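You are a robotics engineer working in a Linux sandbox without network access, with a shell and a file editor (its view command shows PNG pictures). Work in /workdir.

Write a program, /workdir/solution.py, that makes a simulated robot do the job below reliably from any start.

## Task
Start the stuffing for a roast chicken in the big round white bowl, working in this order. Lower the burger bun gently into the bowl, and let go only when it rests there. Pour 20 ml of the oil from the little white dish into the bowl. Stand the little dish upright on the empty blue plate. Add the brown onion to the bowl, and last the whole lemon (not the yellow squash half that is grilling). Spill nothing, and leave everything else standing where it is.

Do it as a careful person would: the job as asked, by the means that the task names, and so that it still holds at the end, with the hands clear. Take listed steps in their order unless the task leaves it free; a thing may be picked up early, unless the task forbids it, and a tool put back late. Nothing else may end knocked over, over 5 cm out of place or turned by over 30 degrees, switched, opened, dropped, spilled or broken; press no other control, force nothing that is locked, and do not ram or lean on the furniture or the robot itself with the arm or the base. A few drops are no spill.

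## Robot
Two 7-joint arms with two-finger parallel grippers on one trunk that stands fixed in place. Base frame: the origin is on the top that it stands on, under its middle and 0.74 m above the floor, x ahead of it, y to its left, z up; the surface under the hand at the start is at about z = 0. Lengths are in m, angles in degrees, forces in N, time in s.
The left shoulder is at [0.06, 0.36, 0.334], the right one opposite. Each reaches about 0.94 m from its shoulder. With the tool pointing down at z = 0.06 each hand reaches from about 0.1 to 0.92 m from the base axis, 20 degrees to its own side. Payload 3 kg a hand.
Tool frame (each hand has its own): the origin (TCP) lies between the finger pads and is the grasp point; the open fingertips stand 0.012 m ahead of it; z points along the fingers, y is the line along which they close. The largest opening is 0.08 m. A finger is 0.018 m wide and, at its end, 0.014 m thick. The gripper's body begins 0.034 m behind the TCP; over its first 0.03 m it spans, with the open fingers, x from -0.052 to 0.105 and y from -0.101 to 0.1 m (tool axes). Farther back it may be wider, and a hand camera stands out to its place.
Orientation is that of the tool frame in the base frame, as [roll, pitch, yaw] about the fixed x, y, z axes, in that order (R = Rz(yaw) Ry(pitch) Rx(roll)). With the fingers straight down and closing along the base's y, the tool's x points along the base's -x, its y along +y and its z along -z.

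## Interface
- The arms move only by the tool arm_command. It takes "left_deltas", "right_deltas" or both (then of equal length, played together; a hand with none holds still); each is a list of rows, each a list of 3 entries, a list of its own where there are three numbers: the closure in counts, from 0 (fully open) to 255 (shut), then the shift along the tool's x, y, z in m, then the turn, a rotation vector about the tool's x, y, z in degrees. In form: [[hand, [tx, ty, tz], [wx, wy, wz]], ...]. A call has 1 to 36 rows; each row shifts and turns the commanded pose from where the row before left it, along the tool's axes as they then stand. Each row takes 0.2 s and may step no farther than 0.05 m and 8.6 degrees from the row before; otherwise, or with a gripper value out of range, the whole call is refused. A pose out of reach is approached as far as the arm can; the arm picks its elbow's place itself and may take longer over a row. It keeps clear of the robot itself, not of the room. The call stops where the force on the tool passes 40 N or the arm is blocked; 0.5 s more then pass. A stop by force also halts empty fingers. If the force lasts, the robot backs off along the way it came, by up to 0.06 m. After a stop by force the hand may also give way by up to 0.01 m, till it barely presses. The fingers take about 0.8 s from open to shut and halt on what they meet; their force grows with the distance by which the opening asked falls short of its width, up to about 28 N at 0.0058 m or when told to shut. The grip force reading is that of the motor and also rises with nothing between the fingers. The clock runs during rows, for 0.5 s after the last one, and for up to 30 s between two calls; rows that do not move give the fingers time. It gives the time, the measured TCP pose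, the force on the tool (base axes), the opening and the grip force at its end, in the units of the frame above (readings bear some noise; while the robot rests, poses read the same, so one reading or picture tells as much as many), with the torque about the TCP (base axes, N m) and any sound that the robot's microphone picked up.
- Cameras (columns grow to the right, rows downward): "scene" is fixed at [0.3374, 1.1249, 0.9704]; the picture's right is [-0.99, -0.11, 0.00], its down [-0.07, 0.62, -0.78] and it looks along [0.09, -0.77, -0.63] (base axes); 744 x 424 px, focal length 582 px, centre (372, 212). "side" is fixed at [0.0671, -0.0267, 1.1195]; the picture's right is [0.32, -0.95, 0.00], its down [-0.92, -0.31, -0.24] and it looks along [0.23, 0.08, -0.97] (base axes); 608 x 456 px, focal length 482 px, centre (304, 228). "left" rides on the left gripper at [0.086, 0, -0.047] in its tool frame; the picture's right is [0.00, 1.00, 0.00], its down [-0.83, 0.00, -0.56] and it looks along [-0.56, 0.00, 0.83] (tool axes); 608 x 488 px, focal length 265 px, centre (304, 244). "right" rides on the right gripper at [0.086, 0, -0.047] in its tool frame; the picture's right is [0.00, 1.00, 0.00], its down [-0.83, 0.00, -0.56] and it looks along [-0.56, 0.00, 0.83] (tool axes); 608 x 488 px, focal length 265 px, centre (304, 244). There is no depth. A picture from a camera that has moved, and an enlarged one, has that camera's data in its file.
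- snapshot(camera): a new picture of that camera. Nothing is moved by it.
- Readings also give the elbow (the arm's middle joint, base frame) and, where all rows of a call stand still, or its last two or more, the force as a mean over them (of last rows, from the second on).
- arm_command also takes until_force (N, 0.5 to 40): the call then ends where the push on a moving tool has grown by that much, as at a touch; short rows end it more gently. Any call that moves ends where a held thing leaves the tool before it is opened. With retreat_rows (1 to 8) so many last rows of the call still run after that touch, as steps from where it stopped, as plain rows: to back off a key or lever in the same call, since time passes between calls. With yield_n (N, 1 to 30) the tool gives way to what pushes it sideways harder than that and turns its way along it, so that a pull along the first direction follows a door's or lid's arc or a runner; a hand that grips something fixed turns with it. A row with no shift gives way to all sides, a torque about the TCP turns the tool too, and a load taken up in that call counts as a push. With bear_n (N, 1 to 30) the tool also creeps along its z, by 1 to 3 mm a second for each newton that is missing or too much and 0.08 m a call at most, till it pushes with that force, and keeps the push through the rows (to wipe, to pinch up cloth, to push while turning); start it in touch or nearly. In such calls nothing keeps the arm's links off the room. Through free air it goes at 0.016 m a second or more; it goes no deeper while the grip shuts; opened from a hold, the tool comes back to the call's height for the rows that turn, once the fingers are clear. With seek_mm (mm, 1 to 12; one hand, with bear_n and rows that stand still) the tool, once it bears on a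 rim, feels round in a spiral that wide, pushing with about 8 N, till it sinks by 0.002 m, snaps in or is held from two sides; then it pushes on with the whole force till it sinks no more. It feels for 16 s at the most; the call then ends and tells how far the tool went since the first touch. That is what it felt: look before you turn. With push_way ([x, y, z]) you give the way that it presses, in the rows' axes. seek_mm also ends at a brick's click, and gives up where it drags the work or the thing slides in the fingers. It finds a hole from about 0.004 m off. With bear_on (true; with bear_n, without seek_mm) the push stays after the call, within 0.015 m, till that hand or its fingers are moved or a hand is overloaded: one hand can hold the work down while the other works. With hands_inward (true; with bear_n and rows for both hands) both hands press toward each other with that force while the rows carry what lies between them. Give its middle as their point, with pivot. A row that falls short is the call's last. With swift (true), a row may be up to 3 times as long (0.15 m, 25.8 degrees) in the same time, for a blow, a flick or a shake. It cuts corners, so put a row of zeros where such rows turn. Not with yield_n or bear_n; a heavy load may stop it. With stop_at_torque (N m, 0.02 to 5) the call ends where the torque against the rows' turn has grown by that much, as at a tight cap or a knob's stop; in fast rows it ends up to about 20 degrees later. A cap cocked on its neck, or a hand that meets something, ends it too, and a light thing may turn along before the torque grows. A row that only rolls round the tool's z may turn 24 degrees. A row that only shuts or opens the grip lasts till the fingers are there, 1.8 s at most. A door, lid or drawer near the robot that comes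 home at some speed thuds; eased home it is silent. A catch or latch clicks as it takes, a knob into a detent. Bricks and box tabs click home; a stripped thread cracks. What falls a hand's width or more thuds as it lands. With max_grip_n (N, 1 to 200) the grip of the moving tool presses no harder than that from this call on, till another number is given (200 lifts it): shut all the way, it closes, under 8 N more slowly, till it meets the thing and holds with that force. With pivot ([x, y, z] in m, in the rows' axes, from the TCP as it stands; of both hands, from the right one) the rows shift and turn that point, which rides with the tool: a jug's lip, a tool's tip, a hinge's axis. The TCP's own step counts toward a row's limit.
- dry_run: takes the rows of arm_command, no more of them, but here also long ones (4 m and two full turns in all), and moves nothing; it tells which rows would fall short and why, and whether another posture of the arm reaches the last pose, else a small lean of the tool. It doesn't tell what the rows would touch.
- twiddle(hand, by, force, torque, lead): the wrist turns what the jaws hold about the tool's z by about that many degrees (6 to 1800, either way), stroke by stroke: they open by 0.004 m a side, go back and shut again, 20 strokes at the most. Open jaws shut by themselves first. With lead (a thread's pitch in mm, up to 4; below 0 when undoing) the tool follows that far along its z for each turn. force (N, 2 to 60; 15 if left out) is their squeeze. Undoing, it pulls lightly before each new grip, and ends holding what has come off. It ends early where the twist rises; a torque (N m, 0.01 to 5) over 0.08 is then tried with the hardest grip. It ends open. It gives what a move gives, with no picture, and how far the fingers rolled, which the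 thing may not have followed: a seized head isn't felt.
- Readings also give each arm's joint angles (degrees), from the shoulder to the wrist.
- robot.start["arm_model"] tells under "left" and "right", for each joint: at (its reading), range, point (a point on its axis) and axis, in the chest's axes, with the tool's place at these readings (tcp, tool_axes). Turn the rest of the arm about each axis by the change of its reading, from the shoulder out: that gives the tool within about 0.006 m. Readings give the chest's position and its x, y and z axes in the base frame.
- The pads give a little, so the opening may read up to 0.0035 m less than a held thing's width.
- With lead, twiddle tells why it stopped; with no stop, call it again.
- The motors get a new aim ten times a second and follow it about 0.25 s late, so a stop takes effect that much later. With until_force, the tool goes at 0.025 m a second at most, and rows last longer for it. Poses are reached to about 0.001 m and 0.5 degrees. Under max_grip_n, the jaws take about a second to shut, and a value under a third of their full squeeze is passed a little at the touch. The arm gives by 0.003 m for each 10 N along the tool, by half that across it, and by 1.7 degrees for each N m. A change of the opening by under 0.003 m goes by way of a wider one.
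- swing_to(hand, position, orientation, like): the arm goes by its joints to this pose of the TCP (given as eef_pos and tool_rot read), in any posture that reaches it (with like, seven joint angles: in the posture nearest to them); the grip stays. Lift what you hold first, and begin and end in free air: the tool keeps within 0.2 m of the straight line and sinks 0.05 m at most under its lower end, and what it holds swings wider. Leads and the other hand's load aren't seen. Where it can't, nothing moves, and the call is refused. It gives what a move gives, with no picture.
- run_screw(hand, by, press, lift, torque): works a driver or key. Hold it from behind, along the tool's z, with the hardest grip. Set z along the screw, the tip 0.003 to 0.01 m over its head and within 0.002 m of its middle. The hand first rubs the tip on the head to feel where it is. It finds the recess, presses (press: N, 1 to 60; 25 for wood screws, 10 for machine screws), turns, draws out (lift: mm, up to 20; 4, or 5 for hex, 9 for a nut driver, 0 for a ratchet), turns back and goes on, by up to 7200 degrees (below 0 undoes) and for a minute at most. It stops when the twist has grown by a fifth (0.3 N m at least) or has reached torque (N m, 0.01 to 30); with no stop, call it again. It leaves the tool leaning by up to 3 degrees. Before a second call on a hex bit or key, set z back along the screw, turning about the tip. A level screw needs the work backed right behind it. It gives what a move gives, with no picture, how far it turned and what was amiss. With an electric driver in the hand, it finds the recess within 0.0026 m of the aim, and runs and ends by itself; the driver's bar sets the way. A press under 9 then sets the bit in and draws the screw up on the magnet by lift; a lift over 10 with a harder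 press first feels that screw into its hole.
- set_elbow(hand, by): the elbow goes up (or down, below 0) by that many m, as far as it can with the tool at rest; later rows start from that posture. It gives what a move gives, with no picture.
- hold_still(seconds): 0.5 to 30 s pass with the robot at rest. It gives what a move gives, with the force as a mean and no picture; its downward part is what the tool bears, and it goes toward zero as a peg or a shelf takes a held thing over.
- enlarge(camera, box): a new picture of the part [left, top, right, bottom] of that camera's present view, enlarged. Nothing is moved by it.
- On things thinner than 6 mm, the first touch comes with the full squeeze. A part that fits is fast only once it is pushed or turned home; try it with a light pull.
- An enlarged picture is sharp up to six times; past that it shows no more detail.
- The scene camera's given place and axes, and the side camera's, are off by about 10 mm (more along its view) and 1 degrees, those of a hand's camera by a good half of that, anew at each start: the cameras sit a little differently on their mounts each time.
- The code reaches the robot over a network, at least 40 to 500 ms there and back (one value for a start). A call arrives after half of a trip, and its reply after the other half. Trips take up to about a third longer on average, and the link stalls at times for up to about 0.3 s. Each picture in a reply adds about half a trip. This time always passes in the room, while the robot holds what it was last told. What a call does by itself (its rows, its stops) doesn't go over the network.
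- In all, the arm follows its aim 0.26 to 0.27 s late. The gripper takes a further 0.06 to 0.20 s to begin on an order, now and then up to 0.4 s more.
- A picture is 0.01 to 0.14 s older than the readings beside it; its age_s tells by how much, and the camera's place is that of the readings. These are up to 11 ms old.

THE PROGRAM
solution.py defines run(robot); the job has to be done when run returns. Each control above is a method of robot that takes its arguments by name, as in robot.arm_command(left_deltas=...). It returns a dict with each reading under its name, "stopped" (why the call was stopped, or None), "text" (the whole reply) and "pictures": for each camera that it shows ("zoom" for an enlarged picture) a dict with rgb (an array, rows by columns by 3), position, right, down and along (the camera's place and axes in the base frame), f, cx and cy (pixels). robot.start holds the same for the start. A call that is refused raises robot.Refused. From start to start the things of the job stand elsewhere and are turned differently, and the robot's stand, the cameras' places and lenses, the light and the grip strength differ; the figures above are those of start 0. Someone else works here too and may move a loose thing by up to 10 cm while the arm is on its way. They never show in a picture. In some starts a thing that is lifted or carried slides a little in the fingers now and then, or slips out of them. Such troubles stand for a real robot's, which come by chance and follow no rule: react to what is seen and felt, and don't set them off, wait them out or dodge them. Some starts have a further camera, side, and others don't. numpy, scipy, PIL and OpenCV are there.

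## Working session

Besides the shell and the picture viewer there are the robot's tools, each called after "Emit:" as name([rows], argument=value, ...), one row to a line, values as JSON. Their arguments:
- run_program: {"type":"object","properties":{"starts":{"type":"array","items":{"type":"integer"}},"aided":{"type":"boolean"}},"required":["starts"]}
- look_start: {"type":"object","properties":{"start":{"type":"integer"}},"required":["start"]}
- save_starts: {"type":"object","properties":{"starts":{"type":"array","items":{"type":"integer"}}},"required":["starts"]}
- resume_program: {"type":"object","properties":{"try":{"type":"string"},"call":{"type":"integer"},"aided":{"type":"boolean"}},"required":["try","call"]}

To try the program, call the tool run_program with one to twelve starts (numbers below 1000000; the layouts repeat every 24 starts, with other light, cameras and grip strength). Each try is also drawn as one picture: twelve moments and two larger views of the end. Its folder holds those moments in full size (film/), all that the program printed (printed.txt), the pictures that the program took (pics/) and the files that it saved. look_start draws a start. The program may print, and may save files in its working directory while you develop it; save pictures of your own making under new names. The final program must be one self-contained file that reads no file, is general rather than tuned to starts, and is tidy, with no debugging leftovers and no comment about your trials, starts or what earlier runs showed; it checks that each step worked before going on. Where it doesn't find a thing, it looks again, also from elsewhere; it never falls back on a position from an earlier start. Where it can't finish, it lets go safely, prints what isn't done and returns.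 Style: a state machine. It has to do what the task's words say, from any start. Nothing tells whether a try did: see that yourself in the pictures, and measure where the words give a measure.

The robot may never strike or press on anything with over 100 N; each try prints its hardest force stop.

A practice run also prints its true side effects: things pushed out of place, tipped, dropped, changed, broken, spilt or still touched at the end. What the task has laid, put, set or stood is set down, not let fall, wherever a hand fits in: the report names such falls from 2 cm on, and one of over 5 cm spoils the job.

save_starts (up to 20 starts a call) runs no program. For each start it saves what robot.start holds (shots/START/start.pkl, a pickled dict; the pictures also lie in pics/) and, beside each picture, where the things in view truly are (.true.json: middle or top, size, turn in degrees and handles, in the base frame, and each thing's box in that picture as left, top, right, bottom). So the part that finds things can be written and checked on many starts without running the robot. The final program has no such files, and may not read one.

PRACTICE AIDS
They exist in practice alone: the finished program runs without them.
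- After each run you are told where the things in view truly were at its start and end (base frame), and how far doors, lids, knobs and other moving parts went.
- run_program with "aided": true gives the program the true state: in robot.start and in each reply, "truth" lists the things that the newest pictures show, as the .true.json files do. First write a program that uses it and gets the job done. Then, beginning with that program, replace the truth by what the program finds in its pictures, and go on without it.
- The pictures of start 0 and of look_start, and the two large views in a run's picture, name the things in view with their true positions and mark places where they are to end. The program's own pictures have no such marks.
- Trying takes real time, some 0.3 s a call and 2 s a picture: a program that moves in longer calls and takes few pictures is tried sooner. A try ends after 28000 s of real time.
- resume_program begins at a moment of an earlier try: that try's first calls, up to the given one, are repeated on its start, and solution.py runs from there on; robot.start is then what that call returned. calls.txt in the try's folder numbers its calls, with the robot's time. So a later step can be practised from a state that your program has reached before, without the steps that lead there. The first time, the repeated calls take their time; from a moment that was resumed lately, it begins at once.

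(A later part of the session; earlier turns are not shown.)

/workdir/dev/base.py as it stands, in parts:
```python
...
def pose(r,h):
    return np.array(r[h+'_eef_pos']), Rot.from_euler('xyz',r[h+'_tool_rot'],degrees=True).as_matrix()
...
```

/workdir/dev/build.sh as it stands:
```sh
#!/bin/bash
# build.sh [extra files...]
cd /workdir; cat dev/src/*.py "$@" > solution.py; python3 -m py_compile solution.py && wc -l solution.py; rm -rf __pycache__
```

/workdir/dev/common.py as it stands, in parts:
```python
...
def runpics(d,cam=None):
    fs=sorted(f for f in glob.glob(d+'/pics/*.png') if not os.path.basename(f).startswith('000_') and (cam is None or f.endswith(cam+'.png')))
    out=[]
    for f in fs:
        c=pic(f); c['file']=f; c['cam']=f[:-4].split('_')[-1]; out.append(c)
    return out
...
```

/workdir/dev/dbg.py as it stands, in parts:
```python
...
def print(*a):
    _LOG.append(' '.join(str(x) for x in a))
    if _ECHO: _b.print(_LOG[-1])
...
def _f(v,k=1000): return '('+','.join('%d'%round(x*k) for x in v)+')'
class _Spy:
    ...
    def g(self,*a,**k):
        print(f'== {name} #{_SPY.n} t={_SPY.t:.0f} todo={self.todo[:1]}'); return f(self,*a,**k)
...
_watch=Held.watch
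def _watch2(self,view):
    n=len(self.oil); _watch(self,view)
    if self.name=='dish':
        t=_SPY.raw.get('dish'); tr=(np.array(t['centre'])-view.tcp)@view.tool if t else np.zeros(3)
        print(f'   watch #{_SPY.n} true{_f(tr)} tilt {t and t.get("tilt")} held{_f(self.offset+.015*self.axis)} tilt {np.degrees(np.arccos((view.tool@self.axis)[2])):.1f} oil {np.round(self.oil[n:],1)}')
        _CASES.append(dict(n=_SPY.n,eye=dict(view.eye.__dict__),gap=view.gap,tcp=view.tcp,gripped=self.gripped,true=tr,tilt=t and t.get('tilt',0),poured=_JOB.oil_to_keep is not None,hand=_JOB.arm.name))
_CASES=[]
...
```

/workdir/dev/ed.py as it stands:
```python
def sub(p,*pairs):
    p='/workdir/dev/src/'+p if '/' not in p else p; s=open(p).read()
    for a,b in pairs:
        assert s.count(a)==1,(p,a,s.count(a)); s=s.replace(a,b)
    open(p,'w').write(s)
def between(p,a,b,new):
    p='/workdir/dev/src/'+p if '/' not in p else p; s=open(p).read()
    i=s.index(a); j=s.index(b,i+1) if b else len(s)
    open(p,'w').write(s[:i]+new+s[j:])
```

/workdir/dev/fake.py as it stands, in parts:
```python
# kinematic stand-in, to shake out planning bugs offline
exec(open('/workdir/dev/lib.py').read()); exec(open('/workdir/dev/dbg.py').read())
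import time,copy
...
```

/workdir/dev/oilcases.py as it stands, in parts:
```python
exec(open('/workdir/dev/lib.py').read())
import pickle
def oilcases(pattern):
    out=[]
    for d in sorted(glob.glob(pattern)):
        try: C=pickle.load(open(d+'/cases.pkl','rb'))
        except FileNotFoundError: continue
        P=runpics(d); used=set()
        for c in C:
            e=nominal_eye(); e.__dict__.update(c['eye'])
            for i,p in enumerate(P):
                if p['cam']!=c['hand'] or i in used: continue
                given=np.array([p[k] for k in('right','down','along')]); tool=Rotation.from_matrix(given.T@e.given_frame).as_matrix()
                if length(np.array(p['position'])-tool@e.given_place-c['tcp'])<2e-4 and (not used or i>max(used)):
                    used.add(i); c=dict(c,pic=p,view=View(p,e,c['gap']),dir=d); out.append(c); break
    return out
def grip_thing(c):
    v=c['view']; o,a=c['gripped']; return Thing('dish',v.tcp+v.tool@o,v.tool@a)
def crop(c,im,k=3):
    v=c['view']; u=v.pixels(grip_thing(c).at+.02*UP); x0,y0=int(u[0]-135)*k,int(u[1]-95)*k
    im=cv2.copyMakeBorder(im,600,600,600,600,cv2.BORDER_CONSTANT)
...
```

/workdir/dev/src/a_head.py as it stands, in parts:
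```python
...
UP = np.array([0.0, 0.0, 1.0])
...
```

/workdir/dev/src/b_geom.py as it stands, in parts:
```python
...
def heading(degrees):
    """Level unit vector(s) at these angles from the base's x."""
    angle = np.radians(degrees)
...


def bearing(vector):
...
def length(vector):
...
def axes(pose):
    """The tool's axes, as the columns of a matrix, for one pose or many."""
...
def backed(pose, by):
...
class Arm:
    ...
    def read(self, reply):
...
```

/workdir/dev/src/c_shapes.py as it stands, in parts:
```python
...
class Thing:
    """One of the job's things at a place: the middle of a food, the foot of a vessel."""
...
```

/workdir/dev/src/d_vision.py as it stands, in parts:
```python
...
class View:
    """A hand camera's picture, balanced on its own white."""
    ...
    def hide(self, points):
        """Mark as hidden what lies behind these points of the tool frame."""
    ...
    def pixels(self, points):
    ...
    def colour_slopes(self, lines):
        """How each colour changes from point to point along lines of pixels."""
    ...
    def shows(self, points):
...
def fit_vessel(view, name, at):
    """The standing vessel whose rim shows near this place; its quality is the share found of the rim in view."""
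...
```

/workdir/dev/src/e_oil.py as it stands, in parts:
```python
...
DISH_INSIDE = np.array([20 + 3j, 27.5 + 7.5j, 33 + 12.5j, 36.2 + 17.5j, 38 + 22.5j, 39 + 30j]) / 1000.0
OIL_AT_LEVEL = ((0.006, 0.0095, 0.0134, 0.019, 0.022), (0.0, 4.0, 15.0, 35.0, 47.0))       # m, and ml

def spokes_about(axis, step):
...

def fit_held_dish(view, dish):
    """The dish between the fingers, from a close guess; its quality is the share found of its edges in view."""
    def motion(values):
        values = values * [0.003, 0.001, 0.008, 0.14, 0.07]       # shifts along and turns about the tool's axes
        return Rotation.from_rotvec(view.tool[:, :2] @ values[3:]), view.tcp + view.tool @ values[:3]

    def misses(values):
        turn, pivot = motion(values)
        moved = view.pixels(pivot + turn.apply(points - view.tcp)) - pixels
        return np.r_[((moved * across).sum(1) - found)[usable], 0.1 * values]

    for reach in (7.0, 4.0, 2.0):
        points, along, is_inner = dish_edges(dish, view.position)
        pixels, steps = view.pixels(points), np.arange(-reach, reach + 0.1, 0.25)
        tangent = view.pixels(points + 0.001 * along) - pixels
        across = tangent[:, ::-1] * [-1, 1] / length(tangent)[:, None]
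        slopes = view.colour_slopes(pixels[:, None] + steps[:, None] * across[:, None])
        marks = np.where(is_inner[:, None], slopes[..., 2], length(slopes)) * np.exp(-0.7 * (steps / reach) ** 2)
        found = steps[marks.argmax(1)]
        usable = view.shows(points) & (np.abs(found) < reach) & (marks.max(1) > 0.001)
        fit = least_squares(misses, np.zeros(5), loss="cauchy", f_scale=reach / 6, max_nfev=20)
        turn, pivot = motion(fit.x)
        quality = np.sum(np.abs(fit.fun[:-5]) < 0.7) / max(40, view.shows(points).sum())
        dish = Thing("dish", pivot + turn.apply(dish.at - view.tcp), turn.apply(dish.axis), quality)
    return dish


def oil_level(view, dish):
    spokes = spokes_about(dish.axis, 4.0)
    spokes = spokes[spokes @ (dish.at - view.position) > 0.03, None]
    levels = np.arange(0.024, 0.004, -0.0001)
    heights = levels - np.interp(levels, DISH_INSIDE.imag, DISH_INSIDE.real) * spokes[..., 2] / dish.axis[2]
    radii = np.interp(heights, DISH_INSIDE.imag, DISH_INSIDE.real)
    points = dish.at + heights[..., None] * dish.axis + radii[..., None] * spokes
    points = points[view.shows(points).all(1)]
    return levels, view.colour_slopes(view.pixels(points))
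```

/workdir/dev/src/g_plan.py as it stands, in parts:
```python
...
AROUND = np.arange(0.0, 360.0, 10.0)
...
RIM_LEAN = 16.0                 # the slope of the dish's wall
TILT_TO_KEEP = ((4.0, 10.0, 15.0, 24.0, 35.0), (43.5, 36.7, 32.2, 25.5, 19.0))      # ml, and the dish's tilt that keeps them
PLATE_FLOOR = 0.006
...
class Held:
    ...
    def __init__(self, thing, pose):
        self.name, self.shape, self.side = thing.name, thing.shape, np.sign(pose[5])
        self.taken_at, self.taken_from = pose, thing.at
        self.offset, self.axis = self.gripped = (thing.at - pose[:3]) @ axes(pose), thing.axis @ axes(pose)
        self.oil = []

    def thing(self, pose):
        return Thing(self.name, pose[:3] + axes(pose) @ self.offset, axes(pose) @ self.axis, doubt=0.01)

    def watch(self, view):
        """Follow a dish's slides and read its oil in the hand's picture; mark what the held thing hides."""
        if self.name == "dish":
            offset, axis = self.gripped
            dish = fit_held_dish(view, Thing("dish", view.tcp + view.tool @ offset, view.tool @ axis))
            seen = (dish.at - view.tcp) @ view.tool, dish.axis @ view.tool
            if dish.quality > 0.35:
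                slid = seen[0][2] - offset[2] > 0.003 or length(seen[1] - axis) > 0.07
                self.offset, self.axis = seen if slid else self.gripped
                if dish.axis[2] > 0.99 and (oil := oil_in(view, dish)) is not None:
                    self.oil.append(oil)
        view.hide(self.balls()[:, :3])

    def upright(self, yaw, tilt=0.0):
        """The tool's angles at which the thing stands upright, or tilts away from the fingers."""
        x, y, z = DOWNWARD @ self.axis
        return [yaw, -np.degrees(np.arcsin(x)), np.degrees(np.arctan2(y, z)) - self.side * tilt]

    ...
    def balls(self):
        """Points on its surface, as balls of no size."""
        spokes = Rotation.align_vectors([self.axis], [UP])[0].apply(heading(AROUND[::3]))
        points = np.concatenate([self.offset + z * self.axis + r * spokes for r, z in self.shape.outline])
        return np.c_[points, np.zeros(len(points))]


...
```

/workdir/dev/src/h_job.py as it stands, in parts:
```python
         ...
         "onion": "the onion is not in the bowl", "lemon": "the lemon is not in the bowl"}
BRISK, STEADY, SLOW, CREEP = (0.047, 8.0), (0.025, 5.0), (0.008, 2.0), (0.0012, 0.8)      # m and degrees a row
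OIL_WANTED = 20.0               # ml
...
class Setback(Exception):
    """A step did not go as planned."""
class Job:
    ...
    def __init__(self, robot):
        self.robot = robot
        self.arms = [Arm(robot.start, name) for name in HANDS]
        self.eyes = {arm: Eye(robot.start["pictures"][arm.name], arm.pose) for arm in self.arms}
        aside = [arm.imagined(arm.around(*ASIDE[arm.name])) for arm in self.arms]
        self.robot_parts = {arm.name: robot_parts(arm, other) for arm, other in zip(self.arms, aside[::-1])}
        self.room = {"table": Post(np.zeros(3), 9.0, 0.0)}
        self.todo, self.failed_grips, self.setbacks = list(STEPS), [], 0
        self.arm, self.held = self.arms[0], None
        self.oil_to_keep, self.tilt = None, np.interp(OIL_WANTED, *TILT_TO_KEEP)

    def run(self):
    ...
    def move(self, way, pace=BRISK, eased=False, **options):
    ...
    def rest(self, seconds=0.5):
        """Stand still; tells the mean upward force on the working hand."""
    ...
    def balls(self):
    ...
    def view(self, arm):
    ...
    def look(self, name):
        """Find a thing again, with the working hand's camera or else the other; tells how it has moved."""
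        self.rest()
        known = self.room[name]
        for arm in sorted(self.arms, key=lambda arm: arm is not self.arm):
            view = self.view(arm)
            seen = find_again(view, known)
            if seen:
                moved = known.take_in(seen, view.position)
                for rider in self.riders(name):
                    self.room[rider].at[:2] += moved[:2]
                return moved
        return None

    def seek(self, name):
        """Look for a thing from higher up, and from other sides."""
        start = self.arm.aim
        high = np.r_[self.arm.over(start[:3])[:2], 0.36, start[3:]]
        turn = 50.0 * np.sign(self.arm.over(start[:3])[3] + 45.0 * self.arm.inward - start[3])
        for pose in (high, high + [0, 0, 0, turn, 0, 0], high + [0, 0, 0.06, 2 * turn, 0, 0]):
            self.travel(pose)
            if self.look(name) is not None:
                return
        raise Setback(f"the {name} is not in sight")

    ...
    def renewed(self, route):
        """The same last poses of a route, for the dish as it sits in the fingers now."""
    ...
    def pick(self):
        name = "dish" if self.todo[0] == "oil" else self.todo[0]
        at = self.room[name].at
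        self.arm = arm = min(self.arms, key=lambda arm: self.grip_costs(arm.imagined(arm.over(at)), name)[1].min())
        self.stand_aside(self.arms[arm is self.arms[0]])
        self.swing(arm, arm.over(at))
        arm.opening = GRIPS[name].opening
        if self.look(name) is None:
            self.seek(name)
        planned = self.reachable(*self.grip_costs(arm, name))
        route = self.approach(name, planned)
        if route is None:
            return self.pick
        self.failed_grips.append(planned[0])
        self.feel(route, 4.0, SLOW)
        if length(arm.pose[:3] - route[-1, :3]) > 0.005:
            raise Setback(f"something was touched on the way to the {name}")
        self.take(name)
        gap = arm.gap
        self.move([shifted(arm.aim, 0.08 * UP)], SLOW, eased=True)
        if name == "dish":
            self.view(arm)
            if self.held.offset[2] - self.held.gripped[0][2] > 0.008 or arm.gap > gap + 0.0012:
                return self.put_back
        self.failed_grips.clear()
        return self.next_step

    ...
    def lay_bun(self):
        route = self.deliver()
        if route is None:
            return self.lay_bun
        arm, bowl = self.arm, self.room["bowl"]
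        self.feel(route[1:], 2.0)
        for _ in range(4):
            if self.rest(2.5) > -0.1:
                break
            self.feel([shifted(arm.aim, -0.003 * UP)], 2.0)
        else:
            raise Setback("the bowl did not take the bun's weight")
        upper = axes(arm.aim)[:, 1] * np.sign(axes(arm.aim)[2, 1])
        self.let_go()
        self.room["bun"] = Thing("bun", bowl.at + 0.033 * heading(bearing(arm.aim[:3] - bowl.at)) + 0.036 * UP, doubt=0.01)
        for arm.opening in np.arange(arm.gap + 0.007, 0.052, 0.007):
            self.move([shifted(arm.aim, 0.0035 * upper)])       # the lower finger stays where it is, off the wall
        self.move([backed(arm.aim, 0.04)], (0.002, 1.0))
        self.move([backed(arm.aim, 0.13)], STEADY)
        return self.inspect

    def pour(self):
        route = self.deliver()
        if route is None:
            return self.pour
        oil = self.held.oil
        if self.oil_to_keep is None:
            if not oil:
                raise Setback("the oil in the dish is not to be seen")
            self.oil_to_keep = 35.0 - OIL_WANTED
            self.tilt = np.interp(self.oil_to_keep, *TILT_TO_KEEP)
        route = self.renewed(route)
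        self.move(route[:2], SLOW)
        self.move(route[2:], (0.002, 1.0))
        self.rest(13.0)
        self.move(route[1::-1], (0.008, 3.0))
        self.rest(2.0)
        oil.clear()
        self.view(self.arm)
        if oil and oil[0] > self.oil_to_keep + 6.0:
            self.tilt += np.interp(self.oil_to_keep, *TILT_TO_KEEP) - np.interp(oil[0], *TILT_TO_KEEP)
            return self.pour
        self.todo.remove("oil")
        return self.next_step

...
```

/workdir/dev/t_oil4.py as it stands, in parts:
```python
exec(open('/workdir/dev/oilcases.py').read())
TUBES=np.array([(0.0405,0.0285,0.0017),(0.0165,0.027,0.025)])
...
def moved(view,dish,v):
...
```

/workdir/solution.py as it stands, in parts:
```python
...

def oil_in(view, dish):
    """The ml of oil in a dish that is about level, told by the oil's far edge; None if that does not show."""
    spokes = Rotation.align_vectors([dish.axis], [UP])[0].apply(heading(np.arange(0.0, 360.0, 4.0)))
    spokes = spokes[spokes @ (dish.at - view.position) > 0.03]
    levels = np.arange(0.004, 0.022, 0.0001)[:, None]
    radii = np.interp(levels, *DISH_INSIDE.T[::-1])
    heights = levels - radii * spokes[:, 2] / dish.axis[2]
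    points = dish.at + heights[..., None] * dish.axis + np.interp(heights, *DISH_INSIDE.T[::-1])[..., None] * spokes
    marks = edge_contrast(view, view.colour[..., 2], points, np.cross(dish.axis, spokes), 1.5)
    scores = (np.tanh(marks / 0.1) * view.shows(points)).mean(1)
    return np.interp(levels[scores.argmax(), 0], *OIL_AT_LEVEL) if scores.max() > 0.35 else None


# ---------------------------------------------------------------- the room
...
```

View /tmp/a.png

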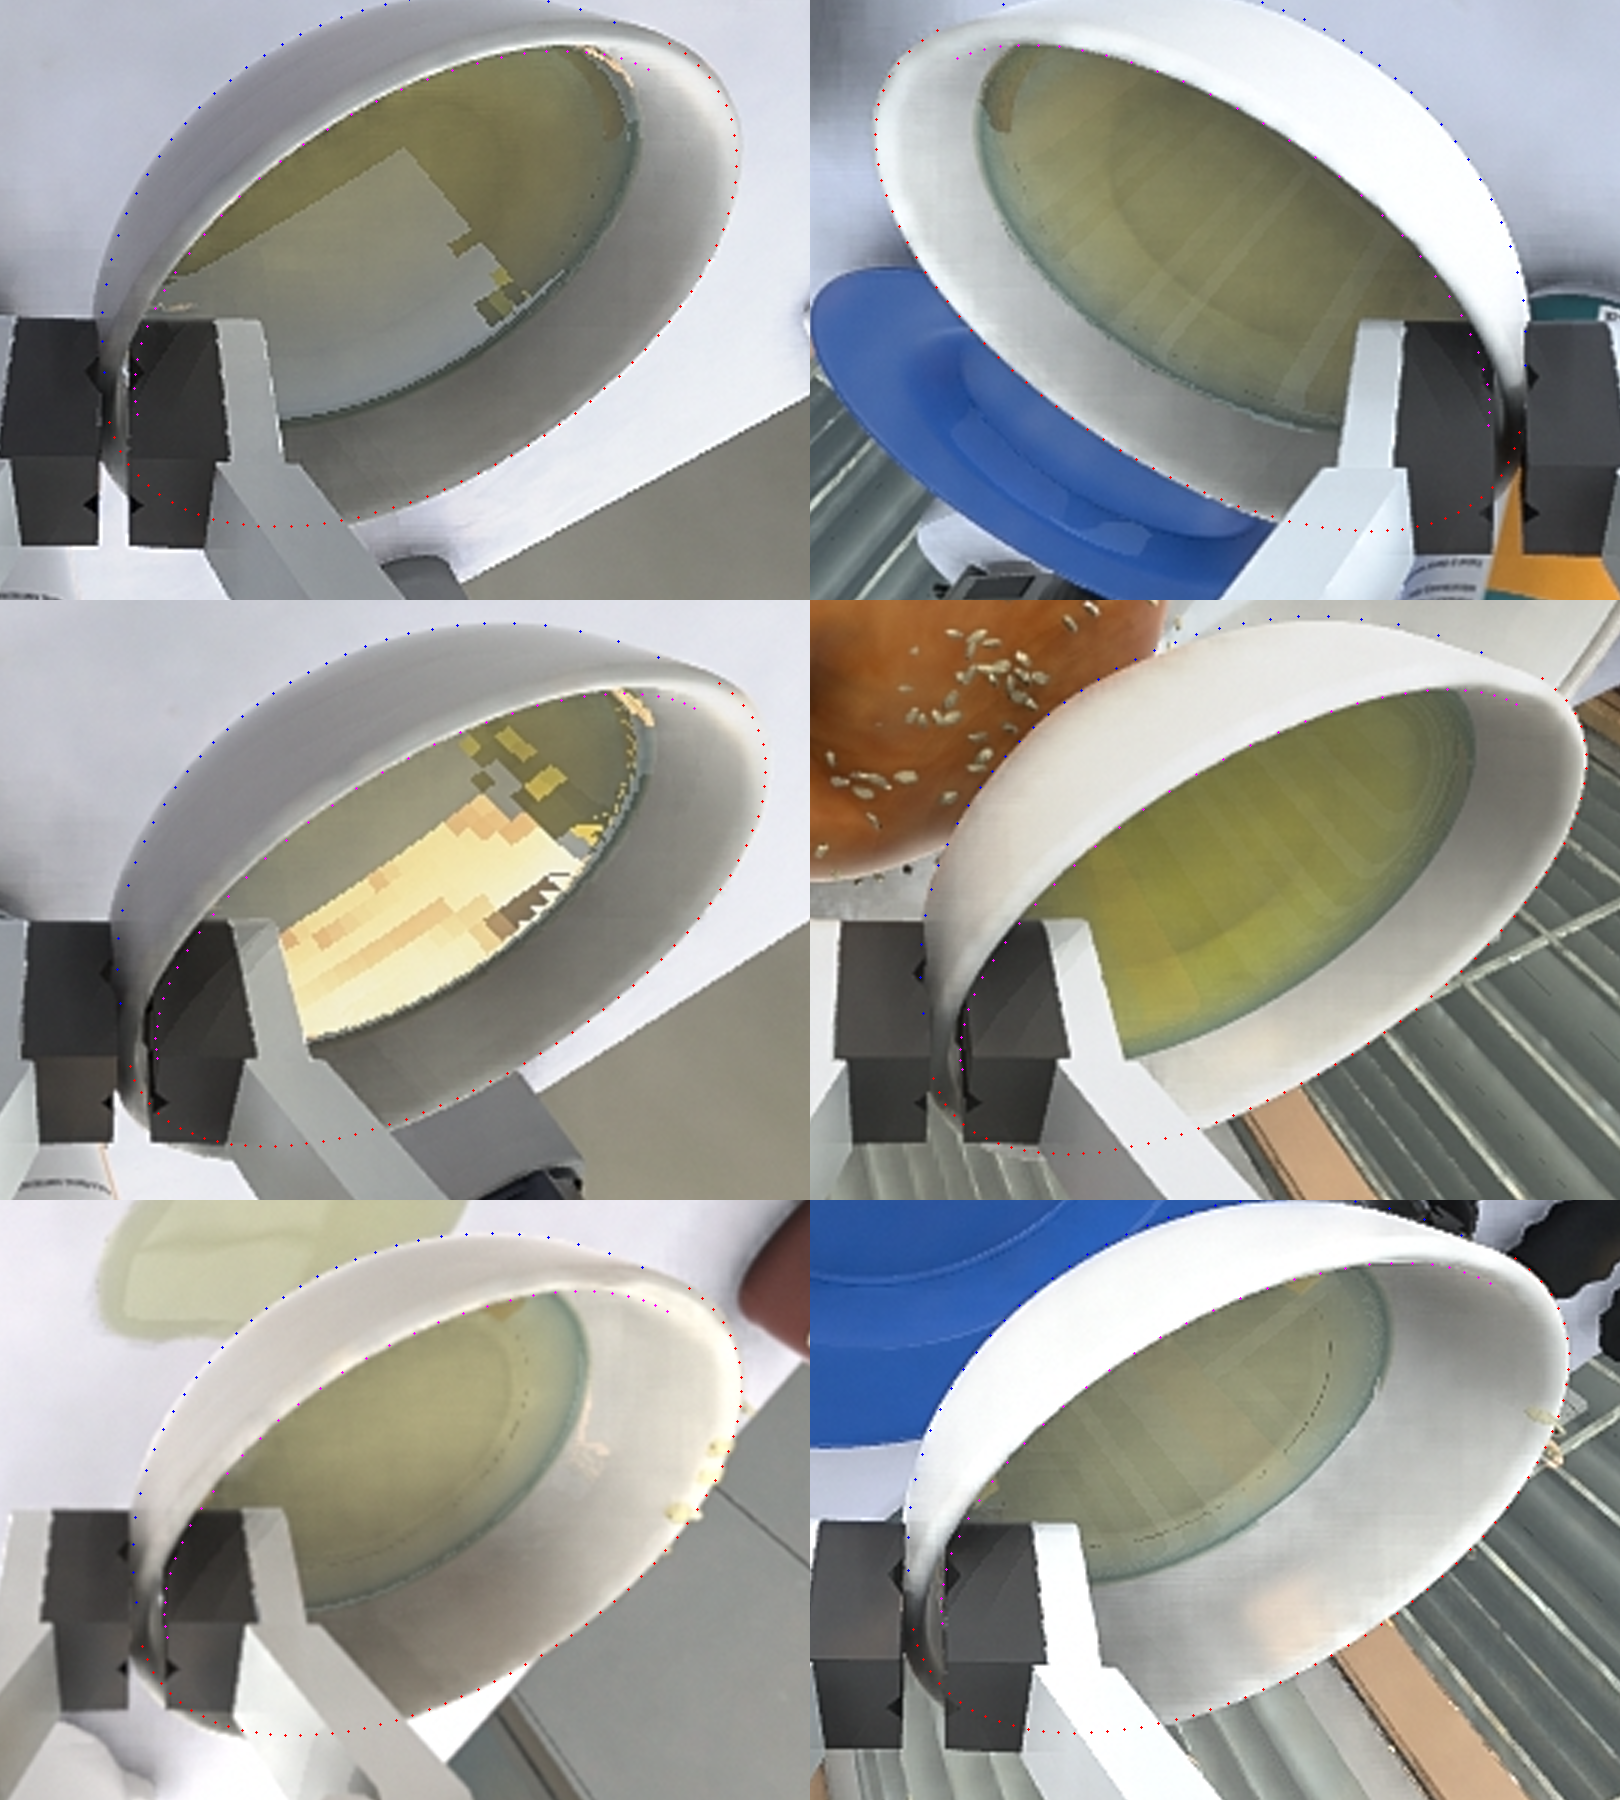

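```bash
cd /workdir && cat > /tmp/t.py <<'E'
exec(open('/workdir/dev/oilcases.py').read())
import time
C=oilcases('runs/03[234]_start*'); E=[]; t0=time.time(); im=np.full((700,1000,3),255,np.uint8); rng=np.random.default_rng(0)
def plot(i,j,x,y):
    cv2.polylines(im,[np.c_[j*500+(x-4)*25,i*350+260-y*250].astype(np.int32)],False,[int(k) for k in rng.integers(0,200,3)],1,cv2.LINE_AA)
for i in (0,1):
  for j in (0,1):
    for x in range(4,25,2): cv2.putText(im,str(x),(j*500+(x-4)*25,i*350+275),0,.4,(0,0,0))
for c in C:
    v=c['view']; g=grip_thing(c)
    F=[fit_held_dish(v,Thing('dish',g.at+s*v.tool[:,2],g.axis)) for s in (0,.005,.01,.015)]
    th=max(F,key=lambda t:t.quality)
    e=((th.at+.015*th.axis-v.tcp)@v.tool-c['true'])*1e3; s=np.sign(c['true'][1])
    away=heading(bearing(th.at-v.tcp)); tl=np.degrees(th.axis@away); sd=np.degrees(th.axis@v.tool[:,0])
    E.append([e[0],e[1]*s,e[2],tl,sd,th.quality,np.hypot(tl,sd)-c['tilt']])
    if th.quality<.7 or abs(e).max()>2.6: print(c['dir'],c['n'],np.round(E[-1],2),[round(f.quality,2) for f in F])
    lv,sl=oil_level(v,th)
    plot(0,int(c['poured']),lv*1e3,np.tanh(length(sl)/.012).mean(0)); plot(1,int(c['poured']),lv*1e3,np.tanh(-sl[...,0]/.008).mean(0))
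print(np.mean(E,0),np.std(E,0),(time.time()-t0)/len(C)); cv2.imwrite('/tmp/b.png',im)
E
python3 /tmp/t.py
```

```text
runs/032_start18 70 [-2.85  0.37  0.54 -0.39  0.01  0.84 -0.61] [np.float64(0.84), np.float64(0.47), np.float64(0.56), np.float64(0.65)]
runs/033_start20 36 [-1.2   2.75  1.45 -1.38  0.62  0.88  1.51] [np.float64(0.88), np.float64(0.45), np.float64(0.5), np.float64(0.63)]
runs/033_start20 43 [-1.86  1.93  2.64 -0.21 -0.3   0.9   0.37] [np.float64(0.81), np.float64(0.9), np.float64(0.33), np.float64(0.49)]
runs/034_start20 36 [-1.35  3.01  1.22 -1.49  0.43  0.9   1.55] [np.float64(0.9), np.float64(0.37), np.float64(0.5), np.float64(0.38)]
runs/034_start20 43 [-1.14  2.67  1.68 -1.18  0.87  0.91  0.47] [np.float64(0.91), np.float64(0.49), np.float64(0.44), np.float64(0.46)]
[-0.0407  0.1671 -0.9181  0.2795  0.1618  0.9153  0.2619] [0.7679 0.942  0.9519 0.897  0.7735 0.0494 0.5708] 0.08933943145129146
```

View /tmp/b.png

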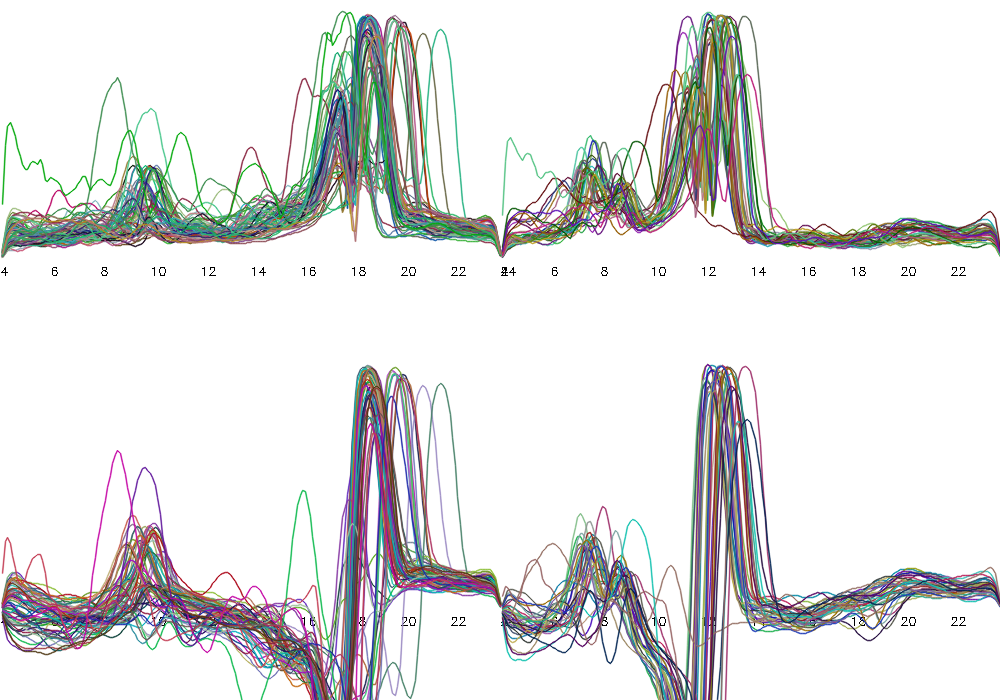

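```bash
cd /workdir && cat > /tmp/t.py <<'E'
exec(open('/workdir/dev/oilcases.py').read())
C=oilcases('runs/03[234]_start*'); last=None; ims=[]
for c in C:
    v=c['view']; g=grip_thing(c)
    th=max([fit_held_dish(v,Thing('dish',g.at+s*v.tool[:,2],g.axis)) for s in (0,.005,.01,.015)],key=lambda t:t.quality)
    lv,sl=oil_level(v,th); m=np.tanh(length(sl)/.012).mean(0)
    pk=np.flatnonzero((m[1:-1]>.35)&(m[1:-1]>m[2:])&(m[1:-1]>=m[:-2]))+1
    if c['dir']!=last: print('\n',c['dir'][5:],end=' '); last=c['dir']
    away=heading(bearing(th.at-v.tcp))
    print('%.1f(%.1f)'%(lv[pk[0]]*1e3 if len(pk) else 0,np.degrees(th.axis@away)),end=' ')
    if len(pk) and lv[pk[0]]>.0192: ims.append(crop(c,cv2.resize(c['pic']['rgb'],None,fx=2,fy=2,interpolation=cv2.INTER_CUBIC),2))
save_('/tmp/b.png',tile_(ims[:6],3))
E
python3 /tmp/t.py
```

```text
 032_start17 17.8(-0.0) 18.8(-0.6) 18.7(-0.3) 12.5(-0.0) 12.3(-0.4) 12.3(-0.1) 
 032_start18 19.2(-0.4) 18.6(0.2) 18.6(0.2) 12.2(0.2) 12.2(0.2) 12.3(0.2) 
 032_start19 19.8(0.1) 18.8(0.3) 18.7(0.4) 12.5(0.2) 12.5(0.1) 12.4(0.3) 
 032_start20 18.2(-0.5) 18.7(-0.3) 18.8(0.5) 12.8(0.6) 13.0(-0.4) 12.8(0.6) 
 032_start21 18.0(-0.6) 18.8(-0.5) 18.8(-0.2) 13.8(0.9) 13.1(-0.3) 13.0(-0.3) 
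 032_start22 19.8(0.8) 19.7(0.6) 19.7(0.7) 12.8(0.6) 12.9(0.2) 12.9(0.3) 
 032_start23 18.9(1.3) 18.5(1.0) 19.1(1.4) 12.9(1.1) 12.3(0.7) 12.4(1.2) 
 033_start17 18.8(-0.1) 18.7(0.2) 18.5(-0.0) 12.8(0.5) 
 033_start18 18.8(-0.1) 18.6(0.9) 18.5(0.8) 12.7(1.3) 
 033_start19 20.1(-0.6) 18.7(-0.8) 18.7(-0.6) 13.2(-0.4) 
 033_start20 20.9(-1.4) 20.2(0.2) 21.6(-0.2) 13.3(-0.5) 
 033_start21 17.8(-0.4) 18.7(0.1) 18.7(-0.1) 13.2(0.4) 
 033_start22 20.0(-0.1) 19.8(1.1) 18.6(0.3) 13.1(0.6) 
 033_start23 19.8(0.2) 18.7(0.8) 18.7(2.1) 10.6(5.2) 
 033_start3 18.0(0.7) 18.8(1.6) 18.8(1.4) 12.8(-0.1) 
 034_start17 18.7(0.0) 18.7(1.0) 18.8(0.2) 12.6(2.0) 
 034_start18 18.8(-0.3) 18.7(2.1) 18.6(1.9) 12.5(1.9) 
 034_start19 18.7(-0.5) 18.7(-0.1) 19.1(-0.5) 13.6(0.1) 
 034_start20 18.0(-1.5) 18.8(-0.6) 19.2(-1.2) 13.9(-1.4) 
 034_start22 19.6(1.2) 18.8(-0.2) 19.0(0.1) 13.5(0.2) 
 034_start23 20.0(0.9) 19.1(-0.6) 19.1(-0.5) 13.3(0.3) 
```

View /tmp/b.png

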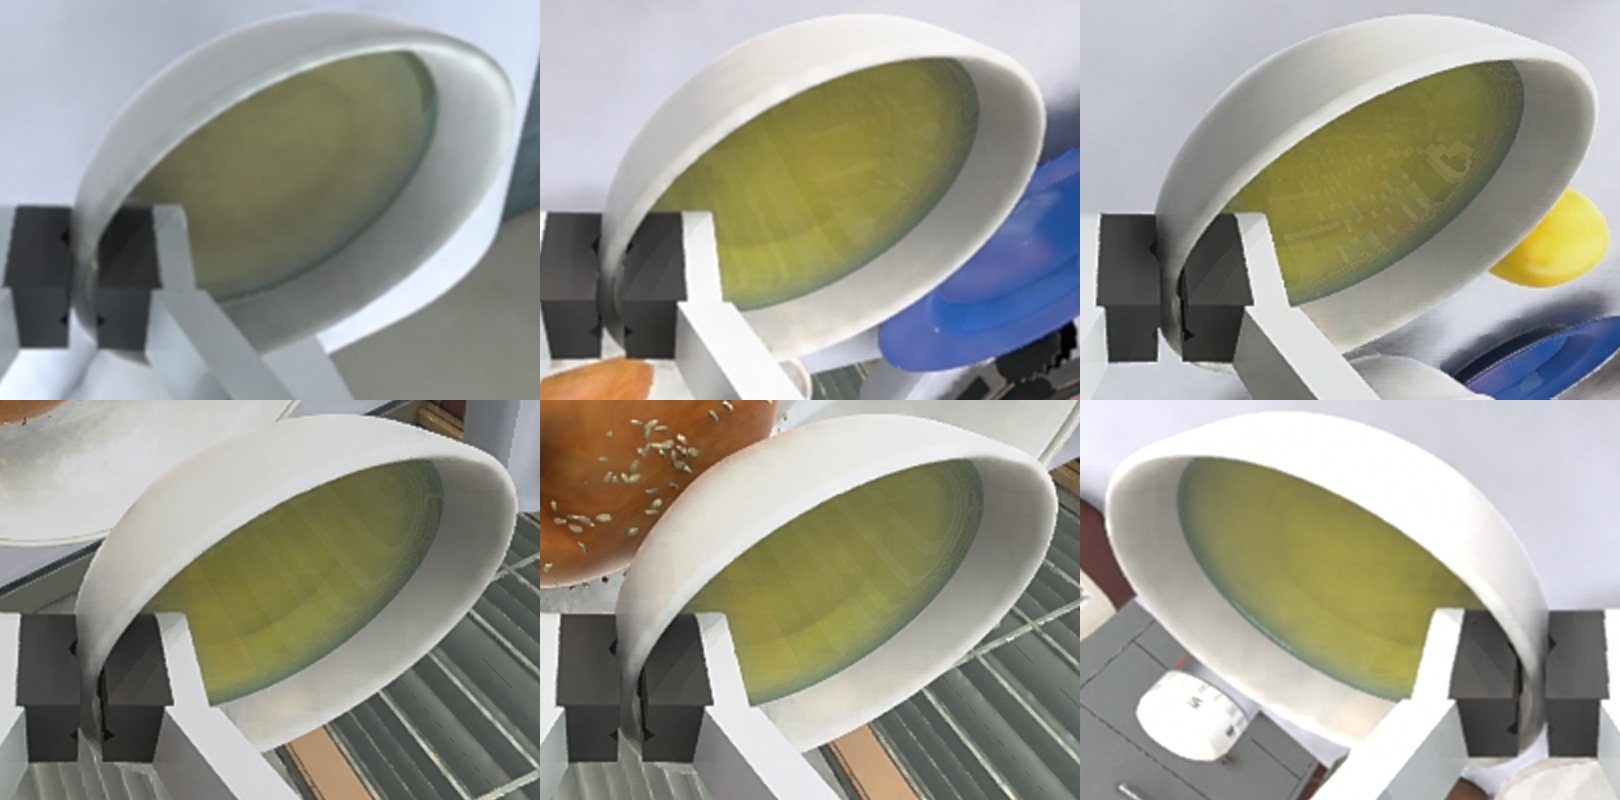

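```bash
cd /workdir && cat > /tmp/t.py <<'E'
exec(open('/workdir/dev/oilcases.py').read())
C=oilcases('runs/03[234]_start*'); last=None; ims=[]
for c in C:
    if c['dir']==last: continue
    last=c['dir']; P=[p for p in runpics(last) if p['cam']==c['hand']]; i=[p['file'] for p in P].index(c['pic']['file'])
    print('\n',last[5:],end=' ')
    at=grip_thing(c).at*[1,1,0]
    for p in P[i-2:i]:
        v=View(p,c['view'].eye,.02); d=fit_vessel(v,'dish',at)
        for th in (d,fit_held_dish(v,d)):
            lv,sl=oil_level(v,th); m=np.tanh(length(sl)/.012).mean(0) if len(sl) else np.zeros(200)
            pk=np.flatnonzero((m[1:-1]>.3)&(m[1:-1]>m[2:])&(m[1:-1]>=m[:-2]))+1
            print('%.1f(n%d m%.2f q%.2f z%.1f t%.1f)'%(lv[pk[0]]*1e3 if len(pk) else 0,len(sl),m.max(),th.quality,th.at[2]*1e3,np.degrees(np.arccos(th.axis[2]))),end=' ')
        if len(ims)<4: ims.append(p['rgb'])
save_('/tmp/b.png',tile_(ims[:4],2))
E
python3 /tmp/t.py
```

```text
 032_start17 19.5(n38 m0.72 q0.99 z0.0 t0.0) 19.7(n37 m0.73 q0.80 z-0.4 t1.4) 19.4(n27 m0.87 q0.94 z0.0 t0.0) 19.2(n26 m0.90 q0.85 z1.0 t0.5) 
 032_start18 19.0(n38 m0.49 q1.00 z0.0 t0.0) 20.0(n38 m0.46 q0.85 z-2.8 t0.5) 18.9(n26 m0.76 q0.95 z0.0 t0.0) 19.0(n27 m0.78 q0.77 z0.4 t0.9) 
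 032_start19 19.3(n38 m0.56 q0.92 z0.0 t0.0) 19.6(n37 m0.60 q0.85 z-0.8 t2.1) 19.0(n26 m0.79 q0.95 z0.0 t0.0) 19.5(n26 m0.83 q0.84 z-0.3 t0.8) 
 032_start20 19.3(n37 m0.59 q1.00 z0.0 t0.0) 19.7(n37 m0.64 q0.87 z-1.4 t2.7) 19.0(n26 m0.80 q0.95 z0.0 t0.0) 19.1(n25 m0.87 q0.79 z0.4 t1.0) 
 032_start21 19.6(n37 m0.83 q1.00 z0.0 t0.0) 18.9(n37 m0.83 q0.92 z0.9 t0.9) 19.4(n37 m0.93 q0.97 z0.0 t0.0) 18.9(n36 m0.94 q0.90 z0.9 t0.7) 
 032_start22 19.2(n38 m0.62 q1.00 z0.0 t0.0) 19.4(n38 m0.66 q0.87 z-0.8 t2.4) 18.9(n26 m0.73 q0.96 z0.0 t0.0) 19.3(n26 m0.80 q0.82 z-0.3 t0.6) 
 032_start23 19.3(n38 m0.76 q1.00 z0.0 t0.0) 19.5(n38 m0.78 q0.85 z-1.4 t3.4) 19.2(n26 m0.91 q0.91 z0.0 t0.0) 18.8(n25 m0.93 q0.81 z1.0 t0.8) 
 033_start17 19.2(n38 m0.66 q1.00 z0.0 t0.0) 19.6(n37 m0.72 q0.82 z-0.4 t1.7) 19.0(n25 m0.85 q0.96 z0.0 t0.0) 19.4(n25 m0.88 q0.80 z0.7 t0.2) 
 033_start18 19.2(n37 m0.65 q1.00 z0.0 t0.0) 19.4(n38 m0.70 q0.86 z-0.6 t1.7) 19.1(n27 m0.82 q0.96 z0.0 t0.0) 19.4(n26 m0.89 q0.88 z0.1 t1.0) 
 033_start19 19.4(n38 m0.63 q1.00 z0.0 t0.0) 19.6(n38 m0.68 q0.87 z-1.2 t2.1) 19.0(n25 m0.85 q0.94 z0.0 t0.0) 19.2(n25 m0.89 q0.77 z0.1 t0.5) 
 033_start20 19.2(n38 m0.60 q0.93 z0.0 t0.0) 19.8(n38 m0.61 q0.84 z-1.8 t2.8) 19.2(n26 m0.80 q0.83 z0.0 t0.0) 19.3(n25 m0.85 q0.73 z0.6 t0.7) 
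 033_start21 19.6(n38 m0.75 q1.00 z0.0 t0.0) 18.9(n38 m0.75 q0.95 z0.9 t1.0) 19.6(n26 m0.92 q0.96 z0.0 t0.0) 19.0(n26 m0.92 q0.89 z1.2 t0.7) 
 033_start22 18.5(n38 m0.60 q1.00 z0.0 t0.0) 20.2(n37 m0.59 q0.81 z-3.2 t1.8) 18.5(n27 m0.76 q0.93 z0.0 t0.0) 19.3(n29 m0.75 q0.85 z-0.4 t1.2) 
 033_start23 19.3(n38 m0.67 q1.00 z0.0 t0.0) 19.3(n38 m0.76 q0.86 z-0.4 t2.3) 19.1(n25 m0.84 q0.95 z0.0 t0.0) 19.1(n24 m0.92 q0.74 z0.4 t0.7) 
 033_start3 18.7(n38 m0.62 q1.00 z0.0 t0.0) 20.0(n38 m0.62 q0.86 z-2.7 t1.2) 18.8(n37 m0.80 q0.97 z0.0 t0.0) 19.2(n37 m0.79 q0.85 z0.2 t1.3) 
 034_start17 19.6(n37 m0.71 q1.00 z0.0 t0.0) 19.7(n37 m0.71 q0.84 z-0.6 t1.3) 19.3(n26 m0.86 q0.91 z0.0 t0.0) 19.2(n25 m0.90 q0.86 z1.0 t0.4) 
 034_start18 19.1(n37 m0.65 q1.00 z0.0 t0.0) 19.4(n38 m0.71 q0.88 z-0.6 t1.5) 19.0(n27 m0.82 q0.96 z0.0 t0.0) 19.4(n27 m0.89 q0.85 z-0.2 t0.9) 
 034_start19 19.2(n37 m0.54 q0.92 z0.0 t0.0) 19.7(n38 m0.58 q0.85 z-1.0 t2.2) 18.9(n27 m0.77 q0.95 z0.0 t0.0) 19.5(n26 m0.82 q0.85 z-0.1 t0.7) 
 034_start20 19.3(n38 m0.59 q0.94 z0.0 t0.0) 20.0(n38 m0.60 q0.86 z-2.1 t2.6) 19.2(n25 m0.82 q0.81 z0.0 t0.0) 19.2(n24 m0.86 q0.74 z0.6 t0.8) 
 034_start22 19.1(n38 m0.61 q0.99 z0.0 t0.0) 19.4(n38 m0.67 q0.86 z-1.0 t2.4) 19.0(n28 m0.73 q0.95 z0.0 t0.0) 19.4(n27 m0.82 q0.81 z-0.6 t0.5) 
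 034_start23 19.5(n38 m0.83 q1.00 z0.0 t0.0) 18.9(n38 m0.83 q0.91 z0.8 t1.1) 19.6(n27 m0.94 q0.96 z0.0 t0.0) 19.0(n27 m0.94 q0.91 z1.1 t0.8) 
```

```bash
cd /workdir && python3 - <<'E'
exec(open('/workdir/dev/ed.py').read())
between('e_oil.py','def oil_level',None,'''def oil_in(view, dish):
    """The ml of oil in a dish that is about level, told by the first edge below its far lip; None if none shows."""
    spokes = spokes_about(dish.axis, 4.0)
    spokes = spokes[spokes @ (dish.at - view.position) > 0.03, None]
    levels = np.arange(0.024, 0.004, -0.0001)
    heights = levels - np.interp(levels, DISH_INSIDE.imag, DISH_INSIDE.real) * spokes[..., 2] / dish.axis[2]
    radii = np.interp(heights, DISH_INSIDE.imag, DISH_INSIDE.real)
    lines = dish.at + heights[..., None] * dish.axis + radii[..., None] * spokes
    shown = view.shows(lines).all(1)
    marks = shown @ np.tanh(length(view.colour_slopes(view.pixels(lines))) / 0.012) / max(12, shown.sum())
    edges = levels[(marks > 0.33) & (marks == ndimage.maximum_filter(marks, 5))]
    return np.interp(edges[0], *OIL_AT_LEVEL) if len(edges) else None
''')
sub('e_oil.py',('((0.006, 0.0095, 0.0134, 0.019, 0.022), (0.0, 4.0, 15.0, 35.0, 47.0))       #','((0.006, 0.0098, 0.0134, 0.01925, 0.024), (0.0, 4.0, 14.0, 35.0, 55.0))     #'),
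 ('def fit_held_dish(view, dish):\n    """The dish between the fingers, from a close guess;','def fit_dish(view, dish):\n    """The dish at or near the fingers, from a close guess;'))
between('g_plan.py','        self.oil = []\n','    def upright','''
    def thing(self, pose):
        return Thing(self.name, pose[:3] + axes(pose) @ self.offset, axes(pose) @ self.axis, doubt=0.01)

    def watch(self, view):
        """Follow a dish's slides in the hand's picture, and mark what the held thing hides."""
        if self.name == "dish":
            offset, axis = self.gripped
            guesses = [Thing("dish", view.tcp + view.tool @ (offset + slide * UP), view.tool @ axis)
                       for slide in (0.0, 0.004, 0.008, 0.012, 0.016)]
            dish = max((fit_dish(view, guess) for guess in guesses), key=lambda dish: dish.quality)
            if dish.quality > 0.68:
                self.offset, self.axis = (dish.at - view.tcp) @ view.tool, dish.axis @ view.tool
        view.hide(self.balls()[:, :3])

''')
sub('g_plan.py',('(43.5, 36.7, 32.2, 25.5, 19.0))','(43.0, 36.1, 31.6, 25.0, 19.0))'),
 ('        spokes = Rotation.align_vectors([self.axis], [UP])[0].apply(heading(AROUND[::3]))\n','        spokes = spokes_about(self.axis, 30.0)\n'))
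between('h_job.py','        oil = self.held.oil\n','        self.todo.remove("oil")','''        route = self.renewed(route)
        self.move(route[:2], SLOW)
        self.move(route[2:3], GENTLE)
        self.view(self.arm)
        self.move(self.renewed(route)[3:], GENTLE)
        self.rest(13.0)
        self.move(route[1::-1], (0.008, 3.0))
        self.rest(2.0)
        left = oil_in(self.view(self.arm), self.held.thing(self.arm.pose))
        if left is not None and left > max(self.oil_to_keep, TILT_TO_KEEP[0][0]) + 3.0:
            self.tilt += np.interp(self.oil_to_keep, *TILT_TO_KEEP) - np.interp(left, *TILT_TO_KEEP)
            return self.pour
''')
sub('h_job.py',
('BRISK, STEADY, SLOW, CREEP = (0.047, 8.0), (0.025, 5.0), (0.008, 2.0), (0.0012, 0.8)      # m and degrees a row',
 'BRISK, STEADY, SLOW, GENTLE, CREEP = (0.047, 8.0), (0.025, 5.0), (0.008, 2.0), (0.002, 1.0), (0.0012, 0.8)   # m, degrees a row'),
('self.move([backed(arm.aim, 0.04)], (0.002, 1.0))','self.move([backed(arm.aim, 0.04)], GENTLE)'),
('        self.oil_to_keep, self.tilt = None, np.interp(OIL_WANTED, *TILT_TO_KEEP)\n','        self.oil_readings, self.oil_to_keep, self.tilt = [], None, np.median(TILT_TO_KEEP[1])\n'),
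('''                    self.room[rider].at[:2] += moved[:2]
''','''                    self.room[rider].at[:2] += moved[:2]
                if name == "dish":
                    self.oil_readings += [oil_in(view, dish) for dish in (seen, fit_dish(view, seen))]
'''),
('''    def seek(self, name):''','''    def gauge_oil(self):
        """From the last two looks into the dish, tell how much oil has to stay in it, and the tilt for that."""
        readings = [oil for oil in self.oil_readings[-4:] if oil is not None]
        if len(readings) < 2:
            raise Setback("the oil in the dish is not to be seen")
        self.oil_to_keep = np.median(readings) - OIL_WANTED
        self.tilt = np.interp(self.oil_to_keep, *TILT_TO_KEEP)

    def seek(self, name):'''),
('''        self.failed_grips.append(planned[0])
''','''        self.failed_grips.append(planned[0])
        if self.todo[0] == "oil":
            self.gauge_oil()
'''),
("self.held.gripped[0][2] > 0.008","self.held.gripped[0][2] > 0.007"))
between('/workdir/dev/dbg.py','def _watch2','        _CASES.append','''_oil=oil_in
def oil_in(view,dish):
    o=_oil(view,dish); print('   oil',o if o is None else round(o,1),'keep',_JOB.oil_to_keep and round(_JOB.oil_to_keep,1)); return o
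def _watch2(self,view):
    _watch(self,view)
    if self.name=='dish':
        t=_SPY.raw.get('dish'); tr=(np.array(t['centre'])-view.tcp)@view.tool if t else np.zeros(3)
        print(f'   watch #{_SPY.n} true{_f(tr)} tilt {t and t.get("tilt")} held{_f(self.offset+.015*self.axis)} tilt {np.degrees(np.arccos((view.tool@self.axis)[2])):.1f}')
''')
E
grep -n "fit_held_dish\|edge_contrast" dev/src/*; dev/build.sh dev/dbg.py
```

```text
1431 solution.py
```

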